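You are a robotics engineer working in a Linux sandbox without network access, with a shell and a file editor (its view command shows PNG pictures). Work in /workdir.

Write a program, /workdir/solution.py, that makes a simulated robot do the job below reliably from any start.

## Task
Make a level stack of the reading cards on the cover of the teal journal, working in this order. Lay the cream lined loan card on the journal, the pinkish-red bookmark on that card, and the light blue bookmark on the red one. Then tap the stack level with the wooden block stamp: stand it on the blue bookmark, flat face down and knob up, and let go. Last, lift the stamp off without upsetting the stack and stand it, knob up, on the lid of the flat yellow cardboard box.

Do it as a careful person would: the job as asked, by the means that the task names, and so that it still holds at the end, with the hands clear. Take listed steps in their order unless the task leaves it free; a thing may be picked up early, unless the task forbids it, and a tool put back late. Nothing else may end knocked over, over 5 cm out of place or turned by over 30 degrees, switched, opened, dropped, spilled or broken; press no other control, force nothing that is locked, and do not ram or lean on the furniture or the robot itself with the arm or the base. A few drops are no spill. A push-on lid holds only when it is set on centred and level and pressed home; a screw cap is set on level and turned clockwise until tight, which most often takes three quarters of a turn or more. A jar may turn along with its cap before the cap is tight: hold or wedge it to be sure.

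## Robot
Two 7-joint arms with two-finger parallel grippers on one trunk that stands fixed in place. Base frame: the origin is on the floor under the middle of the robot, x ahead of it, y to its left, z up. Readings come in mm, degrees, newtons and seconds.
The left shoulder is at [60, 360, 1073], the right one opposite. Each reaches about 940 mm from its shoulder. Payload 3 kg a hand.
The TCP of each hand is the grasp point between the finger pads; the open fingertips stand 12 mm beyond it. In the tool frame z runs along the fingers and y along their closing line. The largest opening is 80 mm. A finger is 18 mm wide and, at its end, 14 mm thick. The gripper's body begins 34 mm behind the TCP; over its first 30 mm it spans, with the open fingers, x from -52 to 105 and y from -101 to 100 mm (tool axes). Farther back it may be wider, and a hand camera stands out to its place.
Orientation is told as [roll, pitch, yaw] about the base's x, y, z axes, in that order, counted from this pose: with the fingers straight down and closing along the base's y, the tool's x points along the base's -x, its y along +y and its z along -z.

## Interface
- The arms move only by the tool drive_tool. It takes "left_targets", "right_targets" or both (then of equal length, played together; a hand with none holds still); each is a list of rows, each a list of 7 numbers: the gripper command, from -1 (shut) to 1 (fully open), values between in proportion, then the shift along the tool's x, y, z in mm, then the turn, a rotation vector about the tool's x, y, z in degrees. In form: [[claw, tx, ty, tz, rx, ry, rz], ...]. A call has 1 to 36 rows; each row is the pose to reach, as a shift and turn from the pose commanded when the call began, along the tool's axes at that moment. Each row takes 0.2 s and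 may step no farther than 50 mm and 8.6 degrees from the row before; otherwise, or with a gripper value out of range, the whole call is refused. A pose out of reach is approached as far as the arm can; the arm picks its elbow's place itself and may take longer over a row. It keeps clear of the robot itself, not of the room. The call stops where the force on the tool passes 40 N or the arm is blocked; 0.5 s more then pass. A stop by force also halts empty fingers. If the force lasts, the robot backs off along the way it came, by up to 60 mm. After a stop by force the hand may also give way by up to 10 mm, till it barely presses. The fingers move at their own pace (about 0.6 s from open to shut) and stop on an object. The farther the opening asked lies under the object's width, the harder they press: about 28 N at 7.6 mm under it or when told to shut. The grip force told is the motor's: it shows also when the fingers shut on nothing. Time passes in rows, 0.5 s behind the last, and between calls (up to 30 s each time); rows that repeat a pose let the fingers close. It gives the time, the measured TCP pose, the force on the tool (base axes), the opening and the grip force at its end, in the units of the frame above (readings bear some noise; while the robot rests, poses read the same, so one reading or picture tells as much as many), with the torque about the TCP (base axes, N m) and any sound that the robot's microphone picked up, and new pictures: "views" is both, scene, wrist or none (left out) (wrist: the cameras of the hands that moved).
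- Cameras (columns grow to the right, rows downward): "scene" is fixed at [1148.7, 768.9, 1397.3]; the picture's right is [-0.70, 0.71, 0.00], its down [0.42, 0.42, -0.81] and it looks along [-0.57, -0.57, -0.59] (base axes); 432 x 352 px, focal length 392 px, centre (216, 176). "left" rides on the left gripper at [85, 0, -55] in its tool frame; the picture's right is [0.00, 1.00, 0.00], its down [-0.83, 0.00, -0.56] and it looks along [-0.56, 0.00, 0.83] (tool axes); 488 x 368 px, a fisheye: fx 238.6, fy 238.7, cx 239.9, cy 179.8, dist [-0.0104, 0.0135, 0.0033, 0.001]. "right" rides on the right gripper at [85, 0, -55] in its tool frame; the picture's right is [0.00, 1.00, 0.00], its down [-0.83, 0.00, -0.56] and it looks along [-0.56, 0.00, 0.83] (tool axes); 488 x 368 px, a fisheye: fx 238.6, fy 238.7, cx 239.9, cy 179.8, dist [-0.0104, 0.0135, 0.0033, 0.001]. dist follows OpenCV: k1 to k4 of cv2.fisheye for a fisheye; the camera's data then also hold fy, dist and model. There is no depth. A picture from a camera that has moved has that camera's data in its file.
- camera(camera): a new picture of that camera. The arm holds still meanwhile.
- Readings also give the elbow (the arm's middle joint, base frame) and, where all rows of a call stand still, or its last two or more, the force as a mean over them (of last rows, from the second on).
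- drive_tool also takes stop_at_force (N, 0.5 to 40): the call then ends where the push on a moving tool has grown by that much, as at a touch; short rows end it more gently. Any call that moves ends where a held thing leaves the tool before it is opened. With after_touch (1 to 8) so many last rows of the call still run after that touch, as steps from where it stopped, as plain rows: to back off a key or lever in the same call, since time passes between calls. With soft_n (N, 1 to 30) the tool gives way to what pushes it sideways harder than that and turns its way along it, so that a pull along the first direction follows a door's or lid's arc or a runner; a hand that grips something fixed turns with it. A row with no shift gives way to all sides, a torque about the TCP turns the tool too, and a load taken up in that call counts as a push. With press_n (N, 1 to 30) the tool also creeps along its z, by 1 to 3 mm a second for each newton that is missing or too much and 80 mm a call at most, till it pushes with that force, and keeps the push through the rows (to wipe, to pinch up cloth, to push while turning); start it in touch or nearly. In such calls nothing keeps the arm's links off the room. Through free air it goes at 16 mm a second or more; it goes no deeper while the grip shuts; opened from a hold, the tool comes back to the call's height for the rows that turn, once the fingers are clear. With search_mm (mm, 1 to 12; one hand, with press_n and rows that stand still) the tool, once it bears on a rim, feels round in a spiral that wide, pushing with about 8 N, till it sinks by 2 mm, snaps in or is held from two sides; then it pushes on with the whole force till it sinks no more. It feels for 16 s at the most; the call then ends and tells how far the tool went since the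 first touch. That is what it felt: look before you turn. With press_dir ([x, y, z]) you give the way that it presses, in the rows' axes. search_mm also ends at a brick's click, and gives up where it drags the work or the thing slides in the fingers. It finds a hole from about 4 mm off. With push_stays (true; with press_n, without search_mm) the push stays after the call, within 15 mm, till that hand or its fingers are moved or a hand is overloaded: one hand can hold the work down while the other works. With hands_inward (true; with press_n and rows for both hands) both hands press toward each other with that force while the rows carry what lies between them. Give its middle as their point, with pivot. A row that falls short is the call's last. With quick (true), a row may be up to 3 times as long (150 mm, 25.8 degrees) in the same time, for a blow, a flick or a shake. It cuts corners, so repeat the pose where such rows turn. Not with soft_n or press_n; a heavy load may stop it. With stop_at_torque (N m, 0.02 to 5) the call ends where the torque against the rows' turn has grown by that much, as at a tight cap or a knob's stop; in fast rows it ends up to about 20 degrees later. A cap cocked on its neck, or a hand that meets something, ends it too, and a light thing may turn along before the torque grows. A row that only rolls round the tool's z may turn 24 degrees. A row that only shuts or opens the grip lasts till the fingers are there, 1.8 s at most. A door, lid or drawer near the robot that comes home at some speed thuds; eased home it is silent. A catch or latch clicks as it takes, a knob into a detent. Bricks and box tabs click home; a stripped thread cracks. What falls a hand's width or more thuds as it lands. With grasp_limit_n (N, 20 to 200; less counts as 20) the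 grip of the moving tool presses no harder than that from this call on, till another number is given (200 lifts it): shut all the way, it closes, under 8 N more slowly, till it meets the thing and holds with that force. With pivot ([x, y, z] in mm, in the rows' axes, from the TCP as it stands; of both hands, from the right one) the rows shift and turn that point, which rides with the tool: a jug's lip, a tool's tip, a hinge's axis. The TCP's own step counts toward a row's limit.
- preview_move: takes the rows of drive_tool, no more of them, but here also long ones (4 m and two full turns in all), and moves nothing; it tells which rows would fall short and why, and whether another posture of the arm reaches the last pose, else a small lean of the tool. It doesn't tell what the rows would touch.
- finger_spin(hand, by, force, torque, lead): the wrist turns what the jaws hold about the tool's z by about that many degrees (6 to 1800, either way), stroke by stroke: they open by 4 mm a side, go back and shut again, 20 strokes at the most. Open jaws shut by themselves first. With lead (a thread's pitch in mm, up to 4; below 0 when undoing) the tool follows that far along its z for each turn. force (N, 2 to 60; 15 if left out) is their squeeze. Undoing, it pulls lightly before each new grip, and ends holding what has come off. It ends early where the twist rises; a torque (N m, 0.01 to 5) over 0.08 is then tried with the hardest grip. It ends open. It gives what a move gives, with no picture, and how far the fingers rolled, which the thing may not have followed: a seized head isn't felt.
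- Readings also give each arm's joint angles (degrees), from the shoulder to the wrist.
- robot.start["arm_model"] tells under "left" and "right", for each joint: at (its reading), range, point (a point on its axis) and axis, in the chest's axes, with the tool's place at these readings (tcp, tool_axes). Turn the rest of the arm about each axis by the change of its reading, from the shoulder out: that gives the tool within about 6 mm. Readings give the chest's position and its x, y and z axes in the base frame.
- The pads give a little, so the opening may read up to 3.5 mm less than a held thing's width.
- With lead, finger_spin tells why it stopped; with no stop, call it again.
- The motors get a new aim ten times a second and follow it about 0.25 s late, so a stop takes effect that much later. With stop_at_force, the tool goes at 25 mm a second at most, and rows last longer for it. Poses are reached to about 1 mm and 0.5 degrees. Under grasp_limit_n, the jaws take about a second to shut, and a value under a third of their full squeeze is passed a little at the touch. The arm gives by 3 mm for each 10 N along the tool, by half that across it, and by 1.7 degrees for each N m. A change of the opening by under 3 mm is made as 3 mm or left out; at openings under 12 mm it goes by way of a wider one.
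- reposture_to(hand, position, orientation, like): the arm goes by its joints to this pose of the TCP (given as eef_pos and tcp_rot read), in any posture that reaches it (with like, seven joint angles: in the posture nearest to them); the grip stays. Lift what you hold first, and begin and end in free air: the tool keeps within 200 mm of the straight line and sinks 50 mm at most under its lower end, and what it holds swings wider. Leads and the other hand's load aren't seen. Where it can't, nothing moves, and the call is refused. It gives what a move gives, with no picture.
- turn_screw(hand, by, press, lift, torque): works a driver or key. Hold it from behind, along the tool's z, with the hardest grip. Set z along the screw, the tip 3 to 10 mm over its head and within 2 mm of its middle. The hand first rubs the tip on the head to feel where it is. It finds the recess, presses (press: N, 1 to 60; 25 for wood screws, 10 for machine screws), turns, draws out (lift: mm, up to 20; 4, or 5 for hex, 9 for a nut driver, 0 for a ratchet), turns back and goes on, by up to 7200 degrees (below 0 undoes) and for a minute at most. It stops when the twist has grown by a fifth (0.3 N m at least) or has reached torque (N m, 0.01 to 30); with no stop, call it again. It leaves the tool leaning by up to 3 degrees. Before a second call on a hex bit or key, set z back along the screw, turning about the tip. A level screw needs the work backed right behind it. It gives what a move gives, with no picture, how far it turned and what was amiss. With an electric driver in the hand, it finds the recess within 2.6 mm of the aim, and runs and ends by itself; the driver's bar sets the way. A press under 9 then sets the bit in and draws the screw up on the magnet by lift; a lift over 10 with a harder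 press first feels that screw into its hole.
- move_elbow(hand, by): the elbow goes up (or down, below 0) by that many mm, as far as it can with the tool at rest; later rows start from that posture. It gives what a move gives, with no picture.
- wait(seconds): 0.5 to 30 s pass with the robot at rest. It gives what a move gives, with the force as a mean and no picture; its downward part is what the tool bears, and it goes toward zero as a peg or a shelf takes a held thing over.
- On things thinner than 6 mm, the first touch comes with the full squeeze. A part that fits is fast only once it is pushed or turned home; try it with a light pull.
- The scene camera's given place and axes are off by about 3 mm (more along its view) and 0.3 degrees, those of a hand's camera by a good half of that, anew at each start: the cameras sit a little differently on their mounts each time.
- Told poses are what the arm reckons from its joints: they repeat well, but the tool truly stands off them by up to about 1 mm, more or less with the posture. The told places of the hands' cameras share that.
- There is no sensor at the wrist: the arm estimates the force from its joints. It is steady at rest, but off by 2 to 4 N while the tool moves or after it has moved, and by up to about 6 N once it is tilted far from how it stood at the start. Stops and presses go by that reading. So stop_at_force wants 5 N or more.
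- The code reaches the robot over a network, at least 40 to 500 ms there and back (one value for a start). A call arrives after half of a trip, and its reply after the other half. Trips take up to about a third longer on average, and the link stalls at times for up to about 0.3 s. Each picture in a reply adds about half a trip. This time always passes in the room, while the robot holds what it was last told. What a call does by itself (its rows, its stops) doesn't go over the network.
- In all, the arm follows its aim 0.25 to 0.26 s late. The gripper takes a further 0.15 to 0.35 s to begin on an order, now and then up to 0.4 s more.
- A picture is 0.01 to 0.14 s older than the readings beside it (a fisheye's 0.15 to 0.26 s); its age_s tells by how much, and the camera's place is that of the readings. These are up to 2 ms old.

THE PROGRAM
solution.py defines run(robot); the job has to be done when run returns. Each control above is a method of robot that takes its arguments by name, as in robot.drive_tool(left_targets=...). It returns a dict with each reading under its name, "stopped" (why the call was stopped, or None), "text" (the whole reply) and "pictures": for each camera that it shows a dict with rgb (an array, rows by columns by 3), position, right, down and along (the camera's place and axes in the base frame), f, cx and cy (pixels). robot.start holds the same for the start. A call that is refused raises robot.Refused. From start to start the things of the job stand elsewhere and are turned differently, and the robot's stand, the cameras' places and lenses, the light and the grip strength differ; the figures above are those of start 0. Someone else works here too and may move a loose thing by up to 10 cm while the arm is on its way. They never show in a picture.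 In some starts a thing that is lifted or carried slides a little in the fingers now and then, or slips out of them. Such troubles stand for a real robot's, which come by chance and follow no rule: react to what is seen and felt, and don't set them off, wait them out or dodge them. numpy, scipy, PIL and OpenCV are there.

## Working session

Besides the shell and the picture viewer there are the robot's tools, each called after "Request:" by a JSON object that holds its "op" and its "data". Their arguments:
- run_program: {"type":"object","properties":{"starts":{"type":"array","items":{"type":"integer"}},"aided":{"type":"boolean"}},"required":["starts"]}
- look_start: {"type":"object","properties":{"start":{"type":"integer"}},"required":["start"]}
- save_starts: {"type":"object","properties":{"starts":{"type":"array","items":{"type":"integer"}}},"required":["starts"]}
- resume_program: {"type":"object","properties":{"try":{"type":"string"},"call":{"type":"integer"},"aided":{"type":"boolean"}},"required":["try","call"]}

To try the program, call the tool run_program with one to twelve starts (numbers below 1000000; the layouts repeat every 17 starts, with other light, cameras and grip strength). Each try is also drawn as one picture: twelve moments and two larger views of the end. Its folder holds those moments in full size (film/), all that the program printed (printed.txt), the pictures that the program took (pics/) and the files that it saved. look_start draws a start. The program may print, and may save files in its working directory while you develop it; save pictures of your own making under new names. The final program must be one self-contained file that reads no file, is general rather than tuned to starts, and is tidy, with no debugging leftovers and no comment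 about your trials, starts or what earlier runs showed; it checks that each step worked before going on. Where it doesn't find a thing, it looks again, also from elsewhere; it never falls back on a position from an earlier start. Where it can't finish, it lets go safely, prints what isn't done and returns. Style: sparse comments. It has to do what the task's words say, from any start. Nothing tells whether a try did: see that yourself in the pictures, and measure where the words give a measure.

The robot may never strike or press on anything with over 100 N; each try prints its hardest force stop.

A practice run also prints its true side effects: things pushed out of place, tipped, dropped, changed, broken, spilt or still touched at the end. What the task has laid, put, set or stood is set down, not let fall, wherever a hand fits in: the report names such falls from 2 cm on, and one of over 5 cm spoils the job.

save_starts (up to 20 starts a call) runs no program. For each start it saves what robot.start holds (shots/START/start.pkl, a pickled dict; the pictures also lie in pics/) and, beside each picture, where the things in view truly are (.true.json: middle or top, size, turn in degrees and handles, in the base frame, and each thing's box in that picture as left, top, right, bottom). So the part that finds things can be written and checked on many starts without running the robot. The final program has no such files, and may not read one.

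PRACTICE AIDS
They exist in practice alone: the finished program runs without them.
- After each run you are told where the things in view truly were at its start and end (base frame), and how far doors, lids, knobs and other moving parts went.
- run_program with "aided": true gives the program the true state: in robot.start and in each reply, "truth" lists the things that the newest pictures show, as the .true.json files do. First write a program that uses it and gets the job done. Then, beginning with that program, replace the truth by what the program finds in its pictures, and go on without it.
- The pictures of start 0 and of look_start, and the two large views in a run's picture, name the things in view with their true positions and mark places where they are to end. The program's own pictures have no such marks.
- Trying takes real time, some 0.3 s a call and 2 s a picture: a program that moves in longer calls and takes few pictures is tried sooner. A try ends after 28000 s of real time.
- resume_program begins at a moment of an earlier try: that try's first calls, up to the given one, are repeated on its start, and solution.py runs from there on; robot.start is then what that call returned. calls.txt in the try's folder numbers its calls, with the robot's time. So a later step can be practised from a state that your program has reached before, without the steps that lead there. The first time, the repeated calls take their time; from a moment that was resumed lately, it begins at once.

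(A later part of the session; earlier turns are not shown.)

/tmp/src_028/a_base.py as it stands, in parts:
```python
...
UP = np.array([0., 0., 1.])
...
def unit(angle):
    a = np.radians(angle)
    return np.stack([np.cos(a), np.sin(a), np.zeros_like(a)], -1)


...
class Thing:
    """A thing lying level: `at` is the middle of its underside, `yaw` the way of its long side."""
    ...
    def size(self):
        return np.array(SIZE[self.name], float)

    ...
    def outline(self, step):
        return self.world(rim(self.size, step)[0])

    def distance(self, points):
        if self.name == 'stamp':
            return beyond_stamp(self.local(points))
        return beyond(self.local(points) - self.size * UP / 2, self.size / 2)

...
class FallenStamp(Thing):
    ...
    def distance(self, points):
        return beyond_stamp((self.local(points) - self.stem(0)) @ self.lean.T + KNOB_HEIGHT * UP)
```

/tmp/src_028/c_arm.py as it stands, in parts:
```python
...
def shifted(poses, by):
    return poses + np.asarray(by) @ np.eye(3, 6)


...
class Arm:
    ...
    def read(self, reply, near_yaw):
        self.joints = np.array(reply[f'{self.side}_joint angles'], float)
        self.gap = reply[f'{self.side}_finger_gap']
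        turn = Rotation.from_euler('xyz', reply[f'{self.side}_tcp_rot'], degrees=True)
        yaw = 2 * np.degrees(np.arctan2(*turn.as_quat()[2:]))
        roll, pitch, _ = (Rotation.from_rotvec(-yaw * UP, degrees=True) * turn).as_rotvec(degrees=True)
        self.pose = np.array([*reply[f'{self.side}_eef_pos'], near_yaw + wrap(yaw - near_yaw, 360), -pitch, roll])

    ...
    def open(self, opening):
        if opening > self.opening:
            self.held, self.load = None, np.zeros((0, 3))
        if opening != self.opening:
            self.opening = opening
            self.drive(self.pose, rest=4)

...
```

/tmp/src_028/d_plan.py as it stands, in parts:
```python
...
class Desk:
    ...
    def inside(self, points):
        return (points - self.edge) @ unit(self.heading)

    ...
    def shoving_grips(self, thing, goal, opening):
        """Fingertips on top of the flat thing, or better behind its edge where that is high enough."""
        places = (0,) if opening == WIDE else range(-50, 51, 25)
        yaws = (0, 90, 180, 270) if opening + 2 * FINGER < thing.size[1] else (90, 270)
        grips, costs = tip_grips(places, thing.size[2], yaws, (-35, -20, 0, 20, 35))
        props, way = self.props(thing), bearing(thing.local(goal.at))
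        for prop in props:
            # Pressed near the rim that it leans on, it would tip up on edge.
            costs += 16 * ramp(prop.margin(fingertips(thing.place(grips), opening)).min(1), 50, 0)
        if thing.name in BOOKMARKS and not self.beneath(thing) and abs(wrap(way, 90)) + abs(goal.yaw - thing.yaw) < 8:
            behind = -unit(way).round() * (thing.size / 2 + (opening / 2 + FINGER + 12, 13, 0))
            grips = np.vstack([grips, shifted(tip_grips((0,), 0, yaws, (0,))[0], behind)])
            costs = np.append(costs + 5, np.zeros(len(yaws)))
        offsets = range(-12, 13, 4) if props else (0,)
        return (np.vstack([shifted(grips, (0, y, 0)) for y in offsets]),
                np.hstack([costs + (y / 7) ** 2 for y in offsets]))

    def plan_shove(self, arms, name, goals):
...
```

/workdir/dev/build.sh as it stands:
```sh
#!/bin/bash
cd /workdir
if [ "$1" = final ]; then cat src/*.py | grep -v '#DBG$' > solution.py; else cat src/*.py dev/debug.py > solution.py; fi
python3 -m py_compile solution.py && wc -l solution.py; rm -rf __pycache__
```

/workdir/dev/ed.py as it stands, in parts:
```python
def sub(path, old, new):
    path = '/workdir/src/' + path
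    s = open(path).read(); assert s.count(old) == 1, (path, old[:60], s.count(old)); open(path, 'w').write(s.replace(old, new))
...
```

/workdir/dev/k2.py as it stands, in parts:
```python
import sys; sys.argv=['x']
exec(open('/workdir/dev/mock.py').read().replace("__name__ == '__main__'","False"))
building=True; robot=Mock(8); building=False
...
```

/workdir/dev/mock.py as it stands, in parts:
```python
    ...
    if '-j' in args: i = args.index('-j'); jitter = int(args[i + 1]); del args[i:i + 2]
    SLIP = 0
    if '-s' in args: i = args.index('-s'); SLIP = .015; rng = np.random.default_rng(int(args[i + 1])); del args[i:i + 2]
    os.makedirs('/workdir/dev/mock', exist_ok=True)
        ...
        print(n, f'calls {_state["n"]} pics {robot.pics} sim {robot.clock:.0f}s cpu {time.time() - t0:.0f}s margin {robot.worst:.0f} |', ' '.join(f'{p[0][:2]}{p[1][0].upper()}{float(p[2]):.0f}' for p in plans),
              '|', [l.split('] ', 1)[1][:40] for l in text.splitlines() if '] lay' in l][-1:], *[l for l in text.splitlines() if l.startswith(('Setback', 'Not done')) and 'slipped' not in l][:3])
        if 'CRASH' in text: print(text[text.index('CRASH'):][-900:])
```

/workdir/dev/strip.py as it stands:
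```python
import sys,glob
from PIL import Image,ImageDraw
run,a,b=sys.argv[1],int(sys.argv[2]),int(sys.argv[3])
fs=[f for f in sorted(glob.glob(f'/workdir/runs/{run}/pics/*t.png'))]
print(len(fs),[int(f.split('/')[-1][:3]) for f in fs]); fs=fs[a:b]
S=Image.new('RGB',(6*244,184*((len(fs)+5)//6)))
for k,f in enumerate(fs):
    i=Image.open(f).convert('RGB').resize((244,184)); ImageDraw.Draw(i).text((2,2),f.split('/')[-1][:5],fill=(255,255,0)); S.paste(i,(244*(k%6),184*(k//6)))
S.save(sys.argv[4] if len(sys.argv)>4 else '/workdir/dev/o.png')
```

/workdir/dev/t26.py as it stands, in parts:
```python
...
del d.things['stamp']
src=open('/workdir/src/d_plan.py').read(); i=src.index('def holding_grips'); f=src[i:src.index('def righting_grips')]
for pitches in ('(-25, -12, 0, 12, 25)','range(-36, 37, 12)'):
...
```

Request:
{"op": "run_program", "data": {"starts": [124,125,126,127,128,129,130,131,132,133,134,135]}}

```text
start 124: the program ran to its end; ended at 328 s after 144 calls; force stops 0; side effects: none; picture: runs/028_start124/film.png
truly, at the start (base frame, mm): loan card middle [582.0, 425.0, 760.0], turned -46.0 degrees; hand-bound journal middle [577.0, 189.0, 769.0], turned -175.0 degrees; wooden bookmark middle [608.0, -41.0, 761.0], turned 169.0 degrees; wooden bookmark middle [577.0, -162.0, 761.0], turned 172.0 degrees; rubber stamp middle [813.0, 109.0, 796.0], turned -79.0 degrees; book plate box middle [731.0, -477.0, 771.0], turned 128.0 degrees; press-on nail set middle [792.0, 303.0, 771.0], turned -90.0 degrees; press-on nail set middle [837.0, 303.0, 771.0], turned -86.0 degrees; badge press lever middle [901.0, 53.0, 1064.0], turned to -0.0 degrees (shut 0.0, open 70.0); tag embosser lever middle [868.0, -197.0, 979.0], turned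 to -0.0 degrees (shut 0.0, open 70.0); press-on nail set middle [882.0, 303.0, 771.0], turned -82.0 degrees; badge press ram middle [922.0, 53.0, 853.0], slid to -0.0 (shut -1.0, open 34.0); badge press die slide middle [916.0, 53.0, 787.0], slid to 0.0 (shut 0.0, open 65.0); badge middle [803.0, -67.0, 763.0], turned -90.0 degrees; leather tag middle [824.0, -292.0, 762.0], turned -90.0 degrees; nail lamp 60 second button middle [961.0, 428.0, 852.0], slid to -0.0 (shut 0.0, open 3.0)
truly, at the end (base frame, mm): loan card middle [579.0, 191.0, 778.0], turned -86.0 degrees; hand-bound journal middle [577.0, 189.0, 769.0], turned -175.0 degrees; wooden bookmark middle [577.0, 191.0, 780.0], turned 94.0 degrees; wooden bookmark middle [575.0, 192.0, 783.0], turned 95.0 degrees; rubber stamp middle [727.0, -478.0, 818.0], turned -111.0 degrees; book plate box middle [732.0, -477.0, 771.0], turned 128.0 degrees
truly, parts that move: badge press lever turns from 0 (shut) to 70 (open) degrees: -0 at the start, -0 to -0 on the way, -0 at the end; tag embosser lever turns from 0 (shut) to 70 (open) degrees: -0 at the start, -0 to -0 on the way, -0 at the end; badge press ram slides from -1 (shut) to 34 (open) mm: -0 at the start, -0 to -0 on the way, -0 at the end; badge press die slide slides from 0 (shut) to 65 (open) mm: 0 at the start, 0 to 0 on the way, 0 at the end; nail lamp 60 second button slides from 0 (shut) to 3 (open) mm: -0 at the start, -0 to -0 on the way, -0 at the end; tag embosser ram slides from -1 (shut) to 30 (open) mm: -0 at the start, -0 to -0 on the way, -0 at the end; nail lamp 30 second button slides from 0 (shut) to 3 (open) mm: -0 at the start, -0 to -0 on the way, -0 at the end; nail lamp tray slides from 0 (shut) to 120 (open) mm: 0 at the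 start, 0 to 0 on the way, 0 at the end

start 125: the program ran to its end; ended at 282 s after 146 calls; force stops 0; side effects: none; picture: runs/028_start125/film.png
truly, at the start (base frame, mm): loan card middle [672.0, 365.0, 760.0], turned -28.0 degrees; hand-bound journal middle [784.0, 87.0, 769.0], turned 92.0 degrees; wooden bookmark middle [706.0, -89.0, 761.0], turned 60.0 degrees; wooden bookmark middle [613.0, -189.0, 761.0], turned 178.0 degrees; rubber stamp middle [939.0, 163.0, 796.0], turned 145.0 degrees; book plate box middle [753.0, -336.0, 771.0], turned -12.0 degrees; press-on nail set middle [828.0, 264.0, 771.0], turned -88.0 degrees; tag embosser lever middle [921.0, -232.0, 979.0], turned to -0.0 degrees (shut 0.0, open 70.0); press-on nail set middle [873.0, 266.0, 771.0], turned -84.0 degrees; badge middle [851.0, -105.0, 763.0], turned -88.0 degrees; tag embosser ram middle [936.0, -232.0, 824.0], slid to -0.0 (shut -1.0, open 30.0); leather tag middle [879.0, -329.0, 762.0], turned -88.0 degrees; press-on nail set middle [918.0, 268.0, 771.0], turned -80.0 degrees; badge middle [919.0, -102.0, 763.0], turned -79.0 degrees; badge press lever middle [945.0, 19.0, 1064.0], turned to -0.0 degrees (shut 0.0, open 70.0)
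truly, at the end (base frame, mm): loan card middle [787.0, 89.0, 778.0], turned 3.0 degrees; hand-bound journal middle [784.0, 87.0, 769.0], turned 92.0 degrees; wooden bookmark middle [786.0, 90.0, 780.0], turned 3.0 degrees; wooden bookmark middle [786.0, 90.0, 783.0], turned -177.0 degrees; rubber stamp middle [751.0, -338.0, 818.0], turned -161.0 degrees; book plate box middle [754.0, -336.0, 771.0], turned -12.0 degrees
truly, parts that move: tag embosser lever turns from 0 (shut) to 70 (open) degrees: -0 at the start, -0 to -0 on the way, -0 at the end; tag embosser ram slides from -1 (shut) to 30 (open) mm: -0 at the start, -0 to -0 on the way, -0 at the end; badge press lever turns from 0 (shut) to 70 (open) degrees: -0 at the start, -0 to -0 on the way, -0 at the end; badge press ram slides from -1 (shut) to 34 (open) mm: -0 at the start, -0 to -0 on the way, -0 at the end; badge press die slide slides from 0 (shut) to 65 (open) mm: 0 at the start, 0 to 0 on the way, 0 at the end; nail lamp 60 second button slides from 0 (shut) to 3 (open) mm: -0 at the start, -0 to -0 on the way, -0 at the end; nail lamp 30 second button slides from 0 (shut) to 3 (open) mm: -0 at the start, -0 to -0 on the way, -0 at the end; book press hand wheel turns from 0 (shut) to 1080 (open) degrees: 0 at the start, 0 to 0 on the way, 0 at the end

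start 126: the program ran to its end; ended at 639 s after 291 calls; force stops 0; side effects: none; picture: runs/028_start126/film.png
truly, at the start (base frame, mm): loan card middle [602.0, 357.0, 760.0], turned -145.0 degrees; hand-bound journal middle [632.0, 194.0, 769.0], turned -8.0 degrees; wooden bookmark middle [698.0, 17.0, 761.0], turned 90.0 degrees; wooden bookmark middle [719.0, -131.0, 761.0], turned -55.0 degrees; rubber stamp middle [803.0, 90.0, 796.0], turned 45.0 degrees; book plate box middle [714.0, -349.0, 771.0], turned 46.0 degrees; tag embosser lever middle [905.0, -181.0, 979.0], turned to -0.0 degrees (shut 0.0, open 70.0); leather tag middle [862.0, -276.0, 762.0], turned -89.0 degrees; badge middle [840.0, -51.0, 763.0], turned -89.0 degrees; tag embosser ram middle [921.0, -180.0, 824.0], slid to -0.0 (shut -1.0, open 30.0); press-on nail set middle [826.0, 319.0, 771.0], turned -89.0 degrees; badge middle [907.0, -51.0, 763.0], turned -80.0 degrees; badge press lever middle [937.0, 70.0, 1064.0], turned to -0.0 degrees (shut 0.0, open 70.0); press-on nail set middle [871.0, 319.0, 771.0], turned -85.0 degrees; leather tag middle [957.0, -275.0, 762.0], turned -84.0 degrees
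truly, at the end (base frame, mm): loan card middle [634.0, 188.0, 778.0], turned 83.0 degrees; hand-bound journal middle [632.0, 194.0, 769.0], turned -8.0 degrees; wooden bookmark middle [631.0, 189.0, 780.0], turned 83.0 degrees; wooden bookmark middle [630.0, 189.0, 783.0], turned -97.0 degrees; rubber stamp middle [715.0, -342.0, 818.0], turned 134.0 degrees; book plate box middle [714.0, -349.0, 771.0], turned 46.0 degrees
truly, parts that move: tag embosser lever turns from 0 (shut) to 70 (open) degrees: -0 at the start, -0 to -0 on the way, -0 at the end; tag embosser ram slides from -1 (shut) to 30 (open) mm: -0 at the start, -0 to -0 on the way, -0 at the end; badge press lever turns from 0 (shut) to 70 (open) degrees: -0 at the start, -0 to -0 on the way, -0 at the end; badge press ram slides from -1 (shut) to 34 (open) mm: -0 at the start, -0 to -0 on the way, -0 at the end; badge press die slide slides from 0 (shut) to 65 (open) mm: 0 at the start, 0 to 0 on the way, 0 at the end; nail lamp 60 second button slides from 0 (shut) to 3 (open) mm: -0 at the start, -0 to -0 on the way, -0 at the end; nail lamp 30 second button slides from 0 (shut) to 3 (open) mm: -0 at the start, -0 to -0 on the way, -0 at the end; book press hand wheel turns from 0 (shut) to 1080 (open) degrees: 0 at the start, 0 to 0 on the way, 0 at the end
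Setback: the card slipped from the fingers
Setback: the stamp slipped from the fingers
Setback: not found: fallen stamp

start 127: the program ran to its end; ended at 347 s after 153 calls; force stops 0; side effects: none; picture: runs/028_start127/film.png
truly, at the start (base frame, mm): loan card middle [612.0, 364.0, 760.0], turned -21.0 degrees; hand-bound journal middle [661.0, 181.0, 769.0], turned -86.0 degrees; wooden bookmark middle [677.0, -33.0, 761.0], turned -60.0 degrees; wooden bookmark middle [680.0, -164.0, 761.0], turned -164.0 degrees; rubber stamp middle [815.0, 91.0, 796.0], turned -103.0 degrees; book plate box middle [723.0, -297.0, 771.0], turned -149.0 degrees; tag embosser lever middle [873.0, -218.0, 979.0], turned to -0.0 degrees (shut 0.0, open 70.0); tag embosser ram middle [888.0, -218.0, 824.0], slid to -0.0 (shut -1.0, open 30.0); leather tag middle [826.0, -312.0, 762.0], turned -91.0 degrees; press-on nail set middle [809.0, 284.0, 771.0], turned -91.0 degrees; badge middle [811.0, -86.0, 763.0], turned -91.0 degrees; press-on nail set middle [854.0, 283.0, 771.0], turned -87.0 degrees; leather tag middle [921.0, -314.0, 762.0], turned -86.0 degrees; badge press lever middle [912.0, 32.0, 1064.0], turned to -0.0 degrees (shut 0.0, open 70.0); book press hand wheel middle [951.0, -529.0, 952.0], turned to 0.0 degrees (shut 0.0, open 1080.0); badge middle [879.0, -88.0, 763.0], turned -82.0 degrees
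truly, at the end (base frame, mm): loan card middle [662.0, 182.0, 778.0], turned 4.0 degrees; hand-bound journal middle [661.0, 181.0, 769.0], turned -86.0 degrees; wooden bookmark middle [663.0, 182.0, 780.0], turned 4.0 degrees; wooden bookmark middle [663.0, 179.0, 783.0], turned -176.0 degrees; rubber stamp middle [723.0, -302.0, 818.0], turned -150.0 degrees; book plate box middle [724.0, -297.0, 771.0], turned -149.0 degrees
truly, parts that move: tag embosser lever turns from 0 (shut) to 70 (open) degrees: -0 at the start, -0 to -0 on the way, -0 at the end; tag embosser ram slides from -1 (shut) to 30 (open) mm: -0 at the start, -0 to -0 on the way, -0 at the end; badge press lever turns from 0 (shut) to 70 (open) degrees: -0 at the start, -0 to -0 on the way, -0 at the end; book press hand wheel turns from 0 (shut) to 1080 (open) degrees: 0 at the start, 0 to 0 on the way, 0 at the end; book press platen slides from -1 (shut) to 40 (open) mm: 0 at the start, 0 to 0 on the way, 0 at the end; badge press ram slides from -1 (shut) to 34 (open) mm: -0 at the start, -0 to -0 on the way, -0 at the end; badge press die slide slides from 0 (shut) to 65 (open) mm: 0 at the start, 0 to 0 on the way, 0 at the end; nail lamp 60 second button slides from 0 (shut) to 3 (open) mm: -0 at the start, -0 to -0 on the way, -0 at the end

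start 128: the program ran to its end; ended at 367 s after 153 calls; force stops 0; side effects: none; picture: runs/028_start128/film.png
truly, at the start (base frame, mm): loan card middle [710.0, 400.0, 760.0], turned 50.0 degrees; hand-bound journal middle [691.0, -30.0, 769.0], turned 154.0 degrees; wooden bookmark middle [579.0, -28.0, 761.0], turned 84.0 degrees; wooden bookmark middle [622.0, -214.0, 761.0], turned -148.0 degrees; rubber stamp middle [738.0, 307.0, 796.0], turned 178.0 degrees; book plate box middle [626.0, -469.0, 771.0], turned 15.0 degrees; tag embosser lever middle [895.0, -282.0, 979.0], turned to -0.0 degrees (shut 0.0, open 70.0); tag embosser ram middle [910.0, -282.0, 824.0], slid to -0.0 (shut -1.0, open 30.0); leather tag middle [846.0, -375.0, 762.0], turned -92.0 degrees; badge middle [835.0, -149.0, 763.0], turned -92.0 degrees; badge press lever middle [937.0, -33.0, 1064.0], turned to -0.0 degrees (shut 0.0, open 70.0); press-on nail set middle [838.0, 221.0, 771.0], turned -92.0 degrees
truly, at the end (base frame, mm): loan card middle [691.0, -23.0, 778.0], turned -116.0 degrees; hand-bound journal middle [691.0, -30.0, 769.0], turned 154.0 degrees; wooden bookmark middle [691.0, -21.0, 780.0], turned 64.0 degrees; wooden bookmark middle [692.0, -24.0, 783.0], turned -117.0 degrees; rubber stamp middle [624.0, -471.0, 818.0], turned -106.0 degrees; book plate box middle [626.0, -469.0, 771.0], turned 15.0 degrees
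truly, parts that move: tag embosser lever turns from 0 (shut) to 70 (open) degrees: -0 at the start, -0 to -0 on the way, -0 at the end; tag embosser ram slides from -1 (shut) to 30 (open) mm: -0 at the start, -0 to -0 on the way, -0 at the end; badge press lever turns from 0 (shut) to 70 (open) degrees: -0 at the start, -0 to -0 on the way, -0 at the end; badge press ram slides from -1 (shut) to 34 (open) mm: -0 at the start, -0 to -0 on the way, -0 at the end; badge press die slide slides from 0 (shut) to 65 (open) mm: 0 at the start, 0 to 0 on the way, 0 at the end; nail lamp 60 second button slides from 0 (shut) to 3 (open) mm: -0 at the start, -0 to -0 on the way, -0 at the end; nail lamp 30 second button slides from 0 (shut) to 3 (open) mm: -0 at the start, -0 to -0 on the way, -0 at the end; book press hand wheel turns from 0 (shut) to 1080 (open) degrees: 0 at the start, 0 to 0 on the way, 0 at the end

start 129: the program ran to its end; ended at 385 s after 181 calls; force stops 0; side effects: none; picture: runs/028_start129/film.png
truly, at the start (base frame, mm): loan card middle [722.0, 382.0, 760.0], turned 88.0 degrees; hand-bound journal middle [615.0, 172.0, 769.0], turned 149.0 degrees; wooden bookmark middle [725.0, -33.0, 761.0], turned 148.0 degrees; wooden bookmark middle [725.0, -160.0, 761.0], turned -154.0 degrees; rubber stamp middle [824.0, 102.0, 796.0], turned 13.0 degrees; book plate box middle [665.0, -329.0, 771.0], turned -37.0 degrees; tag embosser lever middle [933.0, -171.0, 979.0], turned to -0.0 degrees (shut 0.0, open 70.0); leather tag middle [898.0, -270.0, 762.0], turned -85.0 degrees; tag embosser ram middle [948.0, -169.0, 824.0], slid to -0.0 (shut -1.0, open 30.0); badge middle [856.0, -47.0, 763.0], turned -85.0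 degrees; phone middle [817.0, 833.0, 764.0], turned -79.0 degrees; badge press lever middle [943.0, 81.0, 1064.0], turned to -0.0 degrees (shut 0.0, open 70.0); badge middle [924.0, -41.0, 763.0], turned -76.0 degrees
truly, at the end (base frame, mm): loan card middle [616.0, 173.0, 778.0], turned 59.0 degrees; hand-bound journal middle [615.0, 172.0, 769.0], turned 149.0 degrees; wooden bookmark middle [615.0, 174.0, 780.0], turned 59.0 degrees; wooden bookmark middle [614.0, 174.0, 783.0], turned -122.0 degrees; rubber stamp middle [665.0, -329.0, 818.0], turned 52.0 degrees; book plate box middle [665.0, -329.0, 771.0], turned -37.0 degrees
truly, parts that move: tag embosser lever turns from 0 (shut) to 70 (open) degrees: -0 at the start, -0 to -0 on the way, -0 at the end; tag embosser ram slides from -1 (shut) to 30 (open) mm: -0 at the start, -0 to -0 on the way, -0 at the end; badge press lever turns from 0 (shut) to 70 (open) degrees: -0 at the start, -0 to -0 on the way, -0 at the end; badge press ram slides from -1 (shut) to 34 (open) mm: -0 at the start, -0 to -0 on the way, -0 at the end; badge press die slide slides from 0 (shut) to 65 (open) mm: 0 at the start, 0 to 0 on the way, 0 at the end; nail lamp 60 second button slides from 0 (shut) to 3 (open) mm: -0 at the start, -0 to -0 on the way, -0 at the end; nail lamp 30 second button slides from 0 (shut) to 3 (open) mm: -0 at the start, -0 to -0 on the way, -0 at the end; book press hand wheel turns from 0 (shut) to 1080 (open) degrees: 0 at the start, 0 to 0 on the way, 0 at the end
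Setback: the red slipped from the fingers

start 130: the program ran to its end; ended at 819 s after 409 calls; force stops 0; side effects: none; picture: runs/028_start130/film.png
truly, at the start (base frame, mm): loan card middle [566.0, 507.0, 760.0], turned 104.0 degrees; hand-bound journal middle [645.0, 249.0, 769.0], turned 106.0 degrees; wooden bookmark middle [598.0, 36.0, 761.0], turned -29.0 degrees; wooden bookmark middle [578.0, -75.0, 761.0], turned 35.0 degrees; rubber stamp middle [761.0, 135.0, 796.0], turned -124.0 degrees; book plate box middle [708.0, -252.0, 771.0], turned 53.0 degrees; tag embosser lever middle [878.0, -138.0, 979.0], turned to -0.0 degrees (shut 0.0, open 70.0); tag embosser ram middle [893.0, -137.0, 824.0], slid to -0.0 (shut -1.0, open 30.0); press-on nail set middle [776.0, 357.0, 771.0], turned -87.0 degrees; leather tag middle [839.0, -235.0, 762.0], turned -87.0 degrees; badge middle [806.0, -12.0, 763.0], turned -87.0 degrees; press-on nail set middle [821.0, 359.0, 771.0], turned -83.0 degrees; badge press lever middle [898.0, 113.0, 1064.0], turned to -0.0 degrees (shut 0.0, open 70.0); badge middle [874.0, -8.0, 763.0], turned -78.0 degrees; leather tag middle [933.0, -230.0, 762.0], turned -82.0 degrees; press-on nail set middle [866.0, 362.0, 771.0], turned -79.0 degrees
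truly, at the end (base frame, mm): loan card middle [489.0, 418.0, 760.0], turned 86.0 degrees; hand-bound journal middle [645.0, 249.0, 769.0], turned 106.0 degrees; wooden bookmark middle [598.0, 36.0, 761.0], turned -29.0 degrees; wooden bookmark middle [578.0, -75.0, 761.0], turned 35.0 degrees; rubber stamp middle [761.0, 135.0, 796.0], turned -124.0 degrees; book plate box middle [708.0, -252.0, 771.0], turned 53.0 degrees
truly, parts that move: tag embosser lever turns from 0 (shut) to 70 (open) degrees: -0 at the start, -0 to -0 on the way, -0 at the end; tag embosser ram slides from -1 (shut) to 30 (open) mm: -0 at the start, -0 to -0 on the way, -0 at the end; badge press lever turns from 0 (shut) to 70 (open) degrees: -0 at the start, -0 to -0 on the way, -0 at the end; badge press ram slides from -1 (shut) to 34 (open) mm: -0 at the start, -0 to -0 on the way, -0 at the end; badge press die slide slides from 0 (shut) to 65 (open) mm: 0 at the start, 0 to 0 on the way, 0 at the end; nail lamp 60 second button slides from 0 (shut) to 3 (open) mm: -0 at the start, -0 to -0 on the way, -0 at the end; nail lamp 30 second button slides from 0 (shut) to 3 (open) mm: -0 at the start, -0 to -0 on the way, -0 at the end; book press hand wheel turns from 0 (shut) to 1080 (open) degrees: 0 at the start, 0 to 0 on the way, 0 at the end
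Setback: there is no way to handle the card
Setback: there is no way to handle the card
Setback: there is no way to handle the card
Setback: there is no way to handle the card
Setback: there is no way to handle the card
Setback: there is no way to handle the card
Setback: there is no way to handle the card
Setback: there is no way to handle the card
Setback: there is no way to handle the card
Setback: there is no way to handle the card
Setback: there is no way to handle the card
Setback: there is no way to handle the card
Setback: there is no way to handle the card
Setback: there is no way to handle the card
Setback: there is no way to handle the card
Setback: there is no way to handle the card
Setback: there is no way to handle the card
Setback: there is no way to handle the card
Not done: lay the loan card on the journal
Not done: lay the red bookmark on the card
Not done: lay the blue bookmark on the red one
Not done: tap the stack with the stamp
Not done: stand the stamp on the box

start 131: the program ran to its end; ended at 379 s after 179 calls; force stops 0; side effects: none; picture: runs/028_start131/film.png
truly, at the start (base frame, mm): loan card middle [707.0, 427.0, 760.0], turned -70.0 degrees; hand-bound journal middle [695.0, 105.0, 769.0], turned -107.0 degrees; wooden bookmark middle [622.0, -101.0, 761.0], turned 81.0 degrees; wooden bookmark middle [751.0, -145.0, 761.0], turned 86.0 degrees; rubber stamp middle [838.0, 325.0, 796.0], turned -61.0 degrees; book plate box middle [589.0, -341.0, 771.0], turned -129.0 degrees; tag embosser lever middle [881.0, -284.0, 979.0], turned to -0.0 degrees (shut 0.0, open 70.0); press-on nail set middle [839.0, 220.0, 771.0], turned -94.0 degrees; badge middle [825.0, -150.0, 763.0], turned -94.0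 degrees; press-on nail set middle [883.0, 217.0, 771.0], turned -90.0 degrees; badge press lever middle [931.0, -37.0, 1064.0], turned to -0.0 degrees (shut 0.0, open 70.0)
truly, at the end (base frame, mm): loan card middle [696.0, 103.0, 778.0], turned -24.0 degrees; hand-bound journal middle [695.0, 105.0, 769.0], turned -107.0 degrees; wooden bookmark middle [692.0, 103.0, 780.0], turned 156.0 degrees; wooden bookmark middle [693.0, 101.0, 783.0], turned -23.0 degrees; rubber stamp middle [587.0, -340.0, 818.0], turned -159.0 degrees; book plate box middle [589.0, -341.0, 771.0], turned -129.0 degrees
truly, parts that move: tag embosser lever turns from 0 (shut) to 70 (open) degrees: -0 at the start, -0 to -0 on the way, -0 at the end; badge press lever turns from 0 (shut) to 70 (open) degrees: -0 at the start, -0 to -0 on the way, -0 at the end; badge press ram slides from -1 (shut) to 34 (open) mm: -0 at the start, -0 to -0 on the way, -0 at the end; badge press die slide slides from 0 (shut) to 65 (open) mm: 0 at the start, 0 to 0 on the way, 0 at the end; nail lamp 60 second button slides from 0 (shut) to 3 (open) mm: -0 at the start, -0 to -0 on the way, -0 at the end; nail lamp 30 second button slides from 0 (shut) to 3 (open) mm: -0 at the start, -0 to -0 on the way, -0 at the end; nail lamp tray slides from 0 (shut) to 120 (open) mm: 0 at the start, 0 to 0 on the way, 0 at the end; tag embosser ram slides from -1 (shut) to 30 (open) mm: -0 at the start, -0 to -0 on the way, -0 at the end

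start 132: the program ran to its end; ended at 391 s after 183 calls; force stops 1, the hardest at 40 N; side effects: none; picture: runs/028_start132/film.png
truly, at the start (base frame, mm): loan card middle [530.0, 473.0, 760.0], turned 144.0 degrees; hand-bound journal middle [615.0, 194.0, 769.0], turned -172.0 degrees; wooden bookmark middle [594.0, -6.0, 761.0], turned 93.0 degrees; wooden bookmark middle [750.0, -124.0, 761.0], turned -172.0 degrees; rubber stamp middle [678.0, 68.0, 796.0], turned -174.0 degrees; book plate box middle [612.0, -250.0, 771.0], turned 172.0 degrees; tag embosser lever middle [891.0, -133.0, 979.0], turned to -0.0 degrees (shut 0.0, open 70.0); tag embosser ram middle [907.0, -131.0, 824.0], slid to -0.0 (shut -1.0, open 30.0); press-on nail set middle [760.0, 355.0, 771.0], turned -83.0 degrees; leather tag middle [858.0, -232.0, 762.0], turned -83.0 degrees; badge middle [812.0, -11.0, 763.0], turned -83.0 degrees; badge press lever middle [896.0, 119.0, 1064.0], turned to -0.0 degrees (shut 0.0, open 70.0); press-on nail set middle [805.0, 361.0, 771.0], turned -79.0 degrees; badge middle [880.0, -3.0, 763.0], turned -74.0 degrees; leather tag middle [952.0, -221.0, 762.0], turned -78.0 degrees
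truly, at the end (base frame, mm): loan card middle [614.0, 201.0, 778.0], turned 98.0 degrees; hand-bound journal middle [615.0, 194.0, 769.0], turned -172.0 degrees; wooden bookmark middle [612.0, 196.0, 780.0], turned 98.0 degrees; wooden bookmark middle [610.0, 196.0, 783.0], turned -82.0 degrees; rubber stamp middle [610.0, -249.0, 818.0], turned 145.0 degrees; book plate box middle [613.0, -251.0, 771.0], turned 172.0 degrees
truly, parts that move: tag embosser lever turns from 0 (shut) to 70 (open) degrees: -0 at the start, -0 to -0 on the way, -0 at the end; tag embosser ram slides from -1 (shut) to 30 (open) mm: -0 at the start, -0 to -0 on the way, -0 at the end; badge press lever turns from 0 (shut) to 70 (open) degrees: -0 at the start, -0 to -0 on the way, -0 at the end; badge press ram slides from -1 (shut) to 34 (open) mm: -0 at the start, -0 to -0 on the way, -0 at the end; badge press die slide slides from 0 (shut) to 65 (open) mm: 0 at the start, 0 to 0 on the way, 0 at the end; nail lamp 60 second button slides from 0 (shut) to 3 (open) mm: -0 at the start, -0 to -0 on the way, -0 at the end; nail lamp 30 second button slides from 0 (shut) to 3 (open) mm: -0 at the start, -0 to -0 on the way, -0 at the end; book press hand wheel turns from 0 (shut) to 1080 (open) degrees: 0 at the start, 0 to 0 on the way, 0 at the end

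start 133: the program ran to its end; ended at 371 s after 168 calls; force stops 0; side effects: none; picture: runs/028_start133/film.png
truly, at the start (base frame, mm): loan card middle [762.0, 467.0, 760.0], turned 103.0 degrees; hand-bound journal middle [652.0, 279.0, 769.0], turned 136.0 degrees; wooden bookmark middle [789.0, 65.0, 761.0], turned 107.0 degrees; wooden bookmark middle [627.0, -82.0, 761.0], turned -94.0 degrees; rubber stamp middle [836.0, 192.0, 796.0], turned 113.0 degrees; book plate box middle [717.0, -75.0, 771.0], turned -179.0 degrees; badge middle [832.0, -82.0, 763.0], turned -88.0 degrees; tag embosser lever middle [901.0, -210.0, 979.0], turned to -0.0 degrees (shut 0.0, open 70.0); badge press lever middle [926.0, 41.0, 1064.0], turned to -0.0 degrees (shut 0.0, open 70.0); press-on nail set middle [809.0, 287.0, 771.0], turned -88.0 degrees; badge middle [900.0, -80.0, 763.0], turned -79.0 degrees; tag embosser ram middle [917.0, -209.0, 824.0], slid to -0.0 (shut -1.0, open 30.0); badge press ram middle [948.0, 42.0, 853.0], slid to -0.0 (shut -1.0, open 34.0); press-on nail set middle [854.0, 289.0, 771.0], turned -84.0 degrees; leather tag middle [860.0, -306.0, 762.0], turned -88.0 degrees
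truly, at the end (base frame, mm): loan card middle [648.0, 283.0, 778.0], turned 53.0 degrees; hand-bound journal middle [652.0, 279.0, 769.0], turned 136.0 degrees; wooden bookmark middle [647.0, 284.0, 780.0], turned 53.0 degrees; wooden bookmark middle [647.0, 285.0, 783.0], turned -126.0 degrees; rubber stamp middle [717.0, -74.0, 818.0], turned 60.0 degrees; book plate box middle [717.0, -75.0, 771.0], turned -179.0 degrees
truly, parts that move: tag embosser lever turns from 0 (shut) to 70 (open) degrees: -0 at the start, -0 to -0 on the way, -0 at the end; badge press lever turns from 0 (shut) to 70 (open) degrees: -0 at the start, -0 to -0 on the way, -0 at the end; tag embosser ram slides from -1 (shut) to 30 (open) mm: -0 at the start, -0 to -0 on the way, -0 at the end; badge press ram slides from -1 (shut) to 34 (open) mm: -0 at the start, -0 to -0 on the way, -0 at the end; badge press die slide slides from 0 (shut) to 65 (open) mm: 0 at the start, 0 to 0 on the way, 0 at the end; nail lamp 60 second button slides from 0 (shut) to 3 (open) mm: -0 at the start, -0 to -0 on the way, -0 at the end; nail lamp 30 second button slides from 0 (shut) to 3 (open) mm: -0 at the start, -0 to -0 on the way, -0 at the end; book press hand wheel turns from 0 (shut) to 1080 (open) degrees: 0 at the start, 0 to 0 on the way, 0 at the end

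start 134: the program ran to its end; ended at 376 s after 179 calls; force stops 0; side effects: none; picture: runs/028_start134/film.png
truly, at the start (base frame, mm): loan card middle [657.0, 466.0, 760.0], turned 75.0 degrees; hand-bound journal middle [648.0, 194.0, 769.0], turned 90.0 degrees; wooden bookmark middle [583.0, 50.0, 761.0], turned -64.0 degrees; wooden bookmark middle [649.0, -228.0, 761.0], turned 150.0 degrees; rubber stamp middle [746.0, 369.0, 796.0], turned 83.0 degrees; book plate box middle [842.0, -377.0, 771.0], turned -58.0 degrees; press-on nail set middle [795.0, 356.0, 771.0], turned -84.0 degrees; press-on nail set middle [840.0, 361.0, 771.0], turned -80.0 degrees; badge press lever middle [930.0, 120.0, 1064.0], turned to -0.0 degrees (shut 0.0, open 70.0); tag embosser lever middle [924.0, -132.0, 979.0], turned to -0.0 degrees (shut 0.0, open 70.0); press-on nail set middle [884.0, 366.0, 771.0], turned -76.0 degrees; badge press ram middle [952.0, 122.0, 853.0], slid to -0.0 (shut -1.0, open 34.0); badge middle [846.0, -10.0, 763.0], turned -84.0 degrees; badge press die slide middle [945.0, 121.0, 787.0], slid to 0.0 (shut 0.0, open 65.0); leather tag middle [890.0, -232.0, 762.0], turned -84.0 degrees; tag embosser ram middle [939.0, -131.0, 824.0], slid to -0.0 (shut -1.0, open 30.0)
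truly, at the end (base frame, mm): loan card middle [644.0, 197.0, 778.0], turned -1.0 degrees; hand-bound journal middle [648.0, 194.0, 769.0], turned 90.0 degrees; wooden bookmark middle [645.0, 198.0, 780.0], turned -1.0 degrees; wooden bookmark middle [644.0, 199.0, 783.0], turned -1.0 degrees; rubber stamp middle [842.0, -378.0, 818.0], turned -119.0 degrees; book plate box middle [842.0, -377.0, 771.0], turned -58.0 degrees
truly, parts that move: badge press lever turns from 0 (shut) to 70 (open) degrees: -0 at the start, -0 to -0 on the way, -0 at the end; tag embosser lever turns from 0 (shut) to 70 (open) degrees: -0 at the start, -0 to -0 on the way, -0 at the end; badge press ram slides from -1 (shut) to 34 (open) mm: -0 at the start, -0 to -0 on the way, -0 at the end; badge press die slide slides from 0 (shut) to 65 (open) mm: 0 at the start, 0 to 0 on the way, 0 at the end; tag embosser ram slides from -1 (shut) to 30 (open) mm: -0 at the start, -0 to -0 on the way, -0 at the end; nail lamp 60 second button slides from 0 (shut) to 3 (open) mm: -0 at the start, -0 to -0 on the way, -0 at the end; nail lamp 30 second button slides from 0 (shut) to 3 (open) mm: -0 at the start, -0 to -0 on the way, -0 at the end; nail lamp tray slides from 0 (shut) to 120 (open) mm: 0 at the start, 0 to 0 on the way, 0 at the end

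start 135: the program ran to its end; ended at 309 s after 163 calls; force stops 0; side effects: none; picture: runs/028_start135/film.png
truly, at the start (base frame, mm): loan card middle [708.0, 402.0, 760.0], turned -157.0 degrees; hand-bound journal middle [653.0, 242.0, 769.0], turned 127.0 degrees; wooden bookmark middle [630.0, -84.0, 761.0], turned 155.0 degrees; wooden bookmark middle [580.0, -180.0, 761.0], turned -173.0 degrees; rubber stamp middle [835.0, -91.0, 796.0], turned 75.0 degrees; book plate box middle [640.0, -300.0, 771.0], turned -108.0 degrees; tag embosser lever middle [870.0, -312.0, 979.0], turned to -0.0 degrees (shut 0.0, open 70.0); badge middle [819.0, -176.0, 763.0], turned -96.0 degrees; press-on nail set middle [847.0, 193.0, 771.0], turned -96.0 degrees; tag embosser ram middle [885.0, -313.0, 824.0], slid to -0.0 (shut -1.0, open 30.0); badge press lever middle [929.0, -67.0, 1064.0], turned to -0.0 degrees (shut 0.0, open 70.0); leather tag middle [815.0, -402.0, 762.0], turned -96.0 degrees; press-on nail set middle [892.0, 189.0, 771.0], turned -92.0 degrees; badge middle [886.0, -183.0, 763.0], turned -87.0 degrees; press-on nail set middle [937.0, 184.0, 771.0], turned -88.0 degrees; badge press ram middle [951.0, -69.0, 853.0], slid to -0.0 (shut -1.0, open 34.0)
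truly, at the end (base frame, mm): loan card middle [655.0, 239.0, 778.0], turned 45.0 degrees; hand-bound journal middle [653.0, 242.0, 769.0], turned 127.0 degrees; wooden bookmark middle [655.0, 240.0, 780.0], turned -134.0 degrees; wooden bookmark middle [654.0, 241.0, 783.0], turned -134.0 degrees; rubber stamp middle [639.0, -303.0, 818.0], turned 101.0 degrees; book plate box middle [640.0, -300.0, 771.0], turned -108.0 degrees
truly, parts that move: tag embosser lever turns from 0 (shut) to 70 (open) degrees: -0 at the start, -0 to -0 on the way, -0 at the end; tag embosser ram slides from -1 (shut) to 30 (open) mm: -0 at the start, -0 to -0 on the way, -0 at the end; badge press lever turns from 0 (shut) to 70 (open) degrees: -0 at the start, -0 to -0 on the way, -0 at the end; badge press ram slides from -1 (shut) to 34 (open) mm: -0 at the start, -0 to -0 on the way, -0 at the end; nail lamp 60 second button slides from 0 (shut) to 3 (open) mm: -0 at the start, -0 to -0 on the way, -0 at the end; nail lamp 30 second button slides from 0 (shut) to 3 (open) mm: -0 at the start, -0 to -0 on the way, -0 at the end; badge press die slide slides from 0 (shut) to 65 (open) mm: 0 at the start, 0 to 0 on the way, 0 at the end; book press hand wheel turns from 0 (shut) to 1080 (open) degrees: 0 at the start, 0 to 0 on the way, 0 at the end
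```

```bash
cd /workdir; python dev/strip.py 028_start130 0 18 | cut -c1-200; cat dev/t18.py | head -30 | cut -c1-200; sed -n 25,40p dev/mock.py | cut -c1-220
```

```text
184 [0, 0, 2, 4, 7, 9, 11, 14, 16, 18, 21, 23, 35, 47, 54, 56, 59, 61, 63, 67, 69, 72, 74, 76, 80, 82, 84, 86, 89, 91, 93, 95, 98, 100, 104, 106, 108, 110, 112, 115, 117, 119, 121, 123, 127, 129, 131,
import sys; sys.path.insert(0,'/workdir/dev')
exec(open('/workdir/dev/lib.py').read())
def job_of(run, k=1):
    n=int(run.split('start')[1])%17
    class R: start=pickle.load(open(f'/workdir/shots/{n}/start.pkl','rb'))
    job=Job(R)
    pics=pickle.load(open(f'/workdir/runs/{run}/views{k}.pkl','rb'))
    def tool_of(p):
        y=p['right']; x=-0.8272*p['down']-0.5619*p['along']; z=np.cross(x,y); M=np.array([x,y,z]).T
        return p['position']-M@[85,0,-55],M,80
    views=[View(p,tool_of(p)) for p in pics[:-1]]
    job.chart(760.,views,View(pics[-1]))
    for a in job.arms:
        a.pose=a.home; a.joints=a.solve(a.home[None],a.usual_joints(a.home),30)[0][0]
    return job
if __name__=='__main__':
    job=job_of('013_start47'); d=job.desk
    print(d.edge,d.heading)
    h=d.clutter.height
    cv2.imwrite('/workdir/dev/o.png',cv2.resize(cv2.applyColorMap((np.minimum(h,170)*1.5).astype(np.uint8)[::-1,::-1],cv2.COLORMAP_JET),None,fx=4,fy=4,interpolation=0))
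    d.things['card']=Thing('card',np.array([527,613,760.]),7.)
    g=d.jutting(d.things['card'].at,7.)
    print(g, d.plan_shove(job.arms,'card',[(g,0)]))
    print(d.clutter.distance(g.outline(10)+UP/2).min())
    def __init__(s, n, jitter=None):
        s.start = pickle.load(open(f'/workdir/shots/{n}/start.pkl', 'rb'))
        s.things = {k: Thing(k, np.array([*v[0], 760.]), float(v[1])) for k, v in truth_of(n).items()}
        s.views = stored_views(n); s.edge = real_edge(s.views[:-1], 760.)
        s.clutter = RealClutter(s.views, 760., s.edge, s.things.values())
        s.clock, s.held, s.pics, s.worst = 0, None, 0, 99
        if jitter is not None:
            r = np.random.default_rng(jitter + 100 * n)
            for t in s.things.values():
                for _ in range(200):
                    new = Thing(t.name, t.at + r.uniform(0, 100) * unit(r.uniform(0, 360)), r.uniform(0, 180))
                    rim = new.outline(8) + UP
                    if min(o.distance(rim).min() for o in s.things.values() if o is not t) > 8 and s.clutter.distance(rim).min() > 5 and ((rim - s.edge[0]) @ unit(s.edge[1])).min() > 0:
                        t.at, t.yaw = new.at, new.yaw; break
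        s.arms = {k: Arm(s, k) for k in ('left', 'right')}
    def reply(s, stopped=None):
```

View /workdir/dev/o.png

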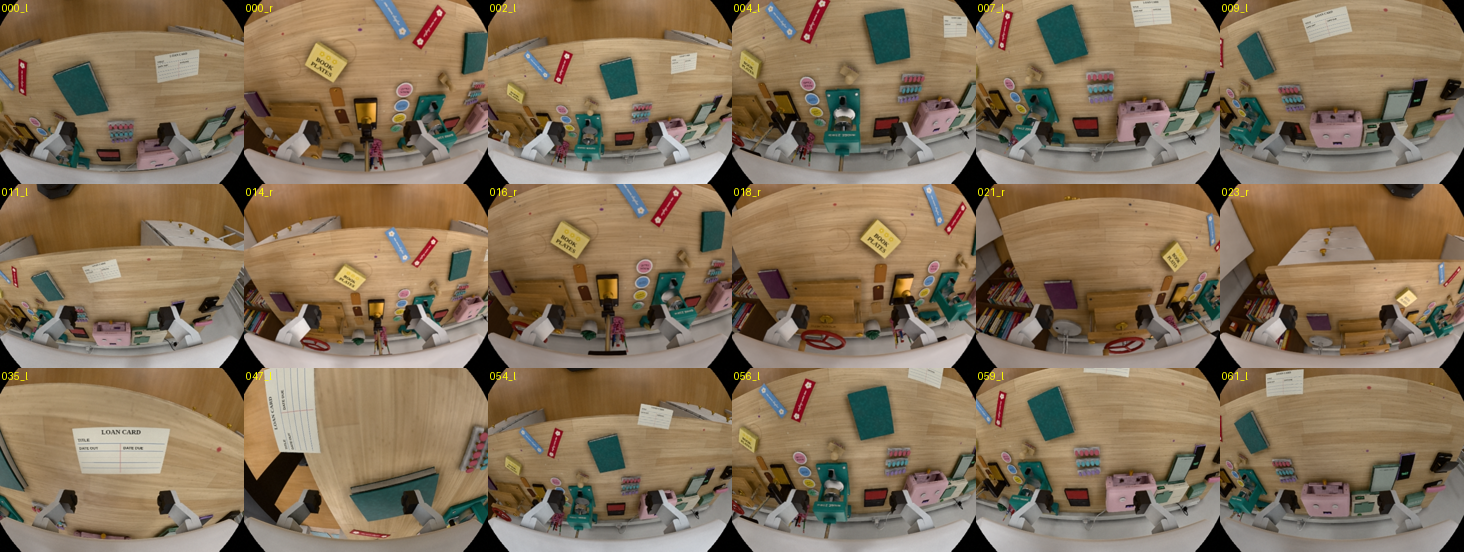

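```bash
cd /workdir; cat > /tmp/e4.py <<'EOF'
import sys; sys.path.insert(0,'/workdir/dev')
from ed import sub
sub('d_plan.py','''        offsets = range(-12, 13, 4) if props else (0,)
        return (np.vstack([shifted(grips, (0, y, 0)) for y in offsets]),
                np.hstack([costs + (y / 7) ** 2 for y in offsets]))
''','''        offsets = np.linspace(-1, 1, 7) if props or self.inside(thing.at) < 20 else (0,)
        return (np.vstack([shifted(grips, (0, offset * thing.size[1] / 3, 0)) for offset in offsets]),
                np.hstack([costs + 3 * offset ** 2 for offset in offsets]))
''')
s=open('/workdir/dev/mock.py').read()
s=s.replace("        s.arms = {k: Arm(s, k)","""        if EDGE is not None:
            r = np.random.default_rng(EDGE + 100 * n)
            for t in map(s.things.get, ('card', 'red', 'blue')):
                for _ in range(200):
                    at = t.at + r.uniform(-120, 120) * unit(s.edge[1] + 90)
                    new = Thing(t.name, at + (r.uniform(3, 28) - (at - s.edge[0]) @ unit(s.edge[1])) * unit(s.edge[1]), s.edge[1] + 90 + r.normal(0, 35))
                    if min(o.distance(new.outline(8) + UP).min() for o in s.things.values() if o is not t) > 4:
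                        t.at, t.yaw = new.at, new.yaw; break
        s.arms = {k: Arm(s, k)""",1)
s=s.replace("    SLIP = 0\n","    SLIP = 0; EDGE = None\n    if '-e' in args: i = args.index('-e'); EDGE = int(args[i + 1]); del args[i:i + 2]\n",1)
s=s.replace("if l.startswith(('Setback', 'Not done')) and 'slipped' not in l][:3])","if l.startswith(('Setback', 'Not done')) and 'slipped' not in l][-6::2])")
open('/workdir/dev/mock.py','w').write(s)
EOF
python /tmp/e4.py; dev/build.sh; OMP_NUM_THREADS=1 timeout 570 dev/all.sh -e 1 > /tmp/out.txt; cat /tmp/a.txt /tmp/b.txt | grep -v '\] edge' | sed -E 's/ pics.*margin -?[0-9]+ \|//; s/\| \[.*\] *(Setback|Not done|$)/\1/' | cut -c1-190
```

```text
1765 solution.py
0 calls 148 caL1 caL1 reL2 blL4 stL18 stL6 
1 calls 168 caL16 caL1 reL12 reL2 blL3 stL4 stR16 
2 calls 126 caL2 reR2 blR3 stR3 stR4 
3 calls 146 caL4 caL0 reL2 blL3 stL11 stR6 
4 calls 153 caL33 caL2 caL2 reL2 blL4 stL2 stR9 
5 calls 151 caL1 caL1 reL2 blL4 stL3 stR15 
6 calls 160 caL74 caL2 caL1 reL2 blL3 stL14 stR10 
7 calls 152 caL38 caL0 caL1 reL3 blL4 stL3 stR9 
8 calls 147 caL1 caL0 reL2 blL3 stL2 stR9 
9 calls 153 caL78 caL1 caL2 reL2 blL2 stL2 stR6 
10 calls 155 caL64 caL2 caL2 reL2 blL5 stL3 stR8 
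11 calls 165 caL44 caL4 caL1 caL1 reL2 blL3 stL1 stL7 
12 calls 143 caL2 caL0 reR3 blR4 stL9 stL6 
13 calls 158 caL43 caL2 caL1 caR1 reR3 blR3 stR1 stR4 
14 calls 156 caL65 caL1 caL1 caL0 reL2 blL4 stL3 stL4 
15 calls 173 caL5 caL1 caL0 caL1 reL2 blL5 stL2 stR19 
16 calls 116 reL3 blL4 stL9 stL7 
```

```bash
cd /workdir; rm -rf /tmp/src_029; cp -r src /tmp/src_029; dev/build.sh
```

```text
1765 solution.py
```

Request:
{"op": "run_program", "data": {"starts": [130]}}

```text
start 130: the program ran to its end; ended at 567 s after 278 calls; force stops 2, the hardest at 40 N; side effects: none; picture: runs/029_start130/film.png
truly, at the start (base frame, mm): loan card middle [566.0, 507.0, 760.0], turned 104.0 degrees; hand-bound journal middle [645.0, 249.0, 769.0], turned 106.0 degrees; wooden bookmark middle [598.0, 36.0, 761.0], turned -29.0 degrees; wooden bookmark middle [578.0, -75.0, 761.0], turned 35.0 degrees; rubber stamp middle [761.0, 135.0, 796.0], turned -124.0 degrees; book plate box middle [708.0, -252.0, 771.0], turned 53.0 degrees; tag embosser lever middle [878.0, -138.0, 979.0], turned to -0.0 degrees (shut 0.0, open 70.0); tag embosser ram middle [893.0, -137.0, 824.0], slid to -0.0 (shut -1.0, open 30.0); press-on nail set middle [776.0, 357.0, 771.0], turned -87.0 degrees; leather tag middle [839.0, -235.0, 762.0], turned -87.0 degrees; badge middle [806.0, -12.0, 763.0], turned -87.0 degrees; press-on nail set middle [821.0, 359.0, 771.0], turned -83.0 degrees; badge press lever middle [898.0, 113.0, 1064.0], turned to -0.0 degrees (shut 0.0, open 70.0); badge middle [874.0, -8.0, 763.0], turned -78.0 degrees; leather tag middle [933.0, -230.0, 762.0], turned -82.0 degrees; press-on nail set middle [866.0, 362.0, 771.0], turned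 -79.0 degrees
truly, at the end (base frame, mm): loan card middle [645.0, 250.0, 778.0], turned 16.0 degrees; hand-bound journal middle [645.0, 249.0, 769.0], turned 106.0 degrees; wooden bookmark middle [645.0, 254.0, 780.0], turned 16.0 degrees; wooden bookmark middle [645.0, 257.0, 783.0], turned -163.0 degrees; rubber stamp middle [708.0, -253.0, 818.0], turned -160.0 degrees; book plate box middle [708.0, -252.0, 771.0], turned 53.0 degrees
truly, parts that move: tag embosser lever turns from 0 (shut) to 70 (open) degrees: -0 at the start, -0 to -0 on the way, -0 at the end; tag embosser ram slides from -1 (shut) to 30 (open) mm: -0 at the start, -0 to -0 on the way, -0 at the end; badge press lever turns from 0 (shut) to 70 (open) degrees: -0 at the start, -0 to -0 on the way, -0 at the end; badge press ram slides from -1 (shut) to 34 (open) mm: -0 at the start, -0 to -0 on the way, -0 at the end; badge press die slide slides from 0 (shut) to 65 (open) mm: 0 at the start, 0 to 0 on the way, 0 at the end; nail lamp 60 second button slides from 0 (shut) to 3 (open) mm: -0 at the start, -0 to -0 on the way, -0 at the end; nail lamp 30 second button slides from 0 (shut) to 3 (open) mm: -0 at the start, -0 to -0 on the way, -0 at the end; book press hand wheel turns from 0 (shut) to 1080 (open) degrees: 0 at the start, 0 to 0 on the way, 0 at the end
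Setback: the fingers met something beside the red
Setback: the blue slipped from the fingers
Setback: the blue slipped from the fingers
```

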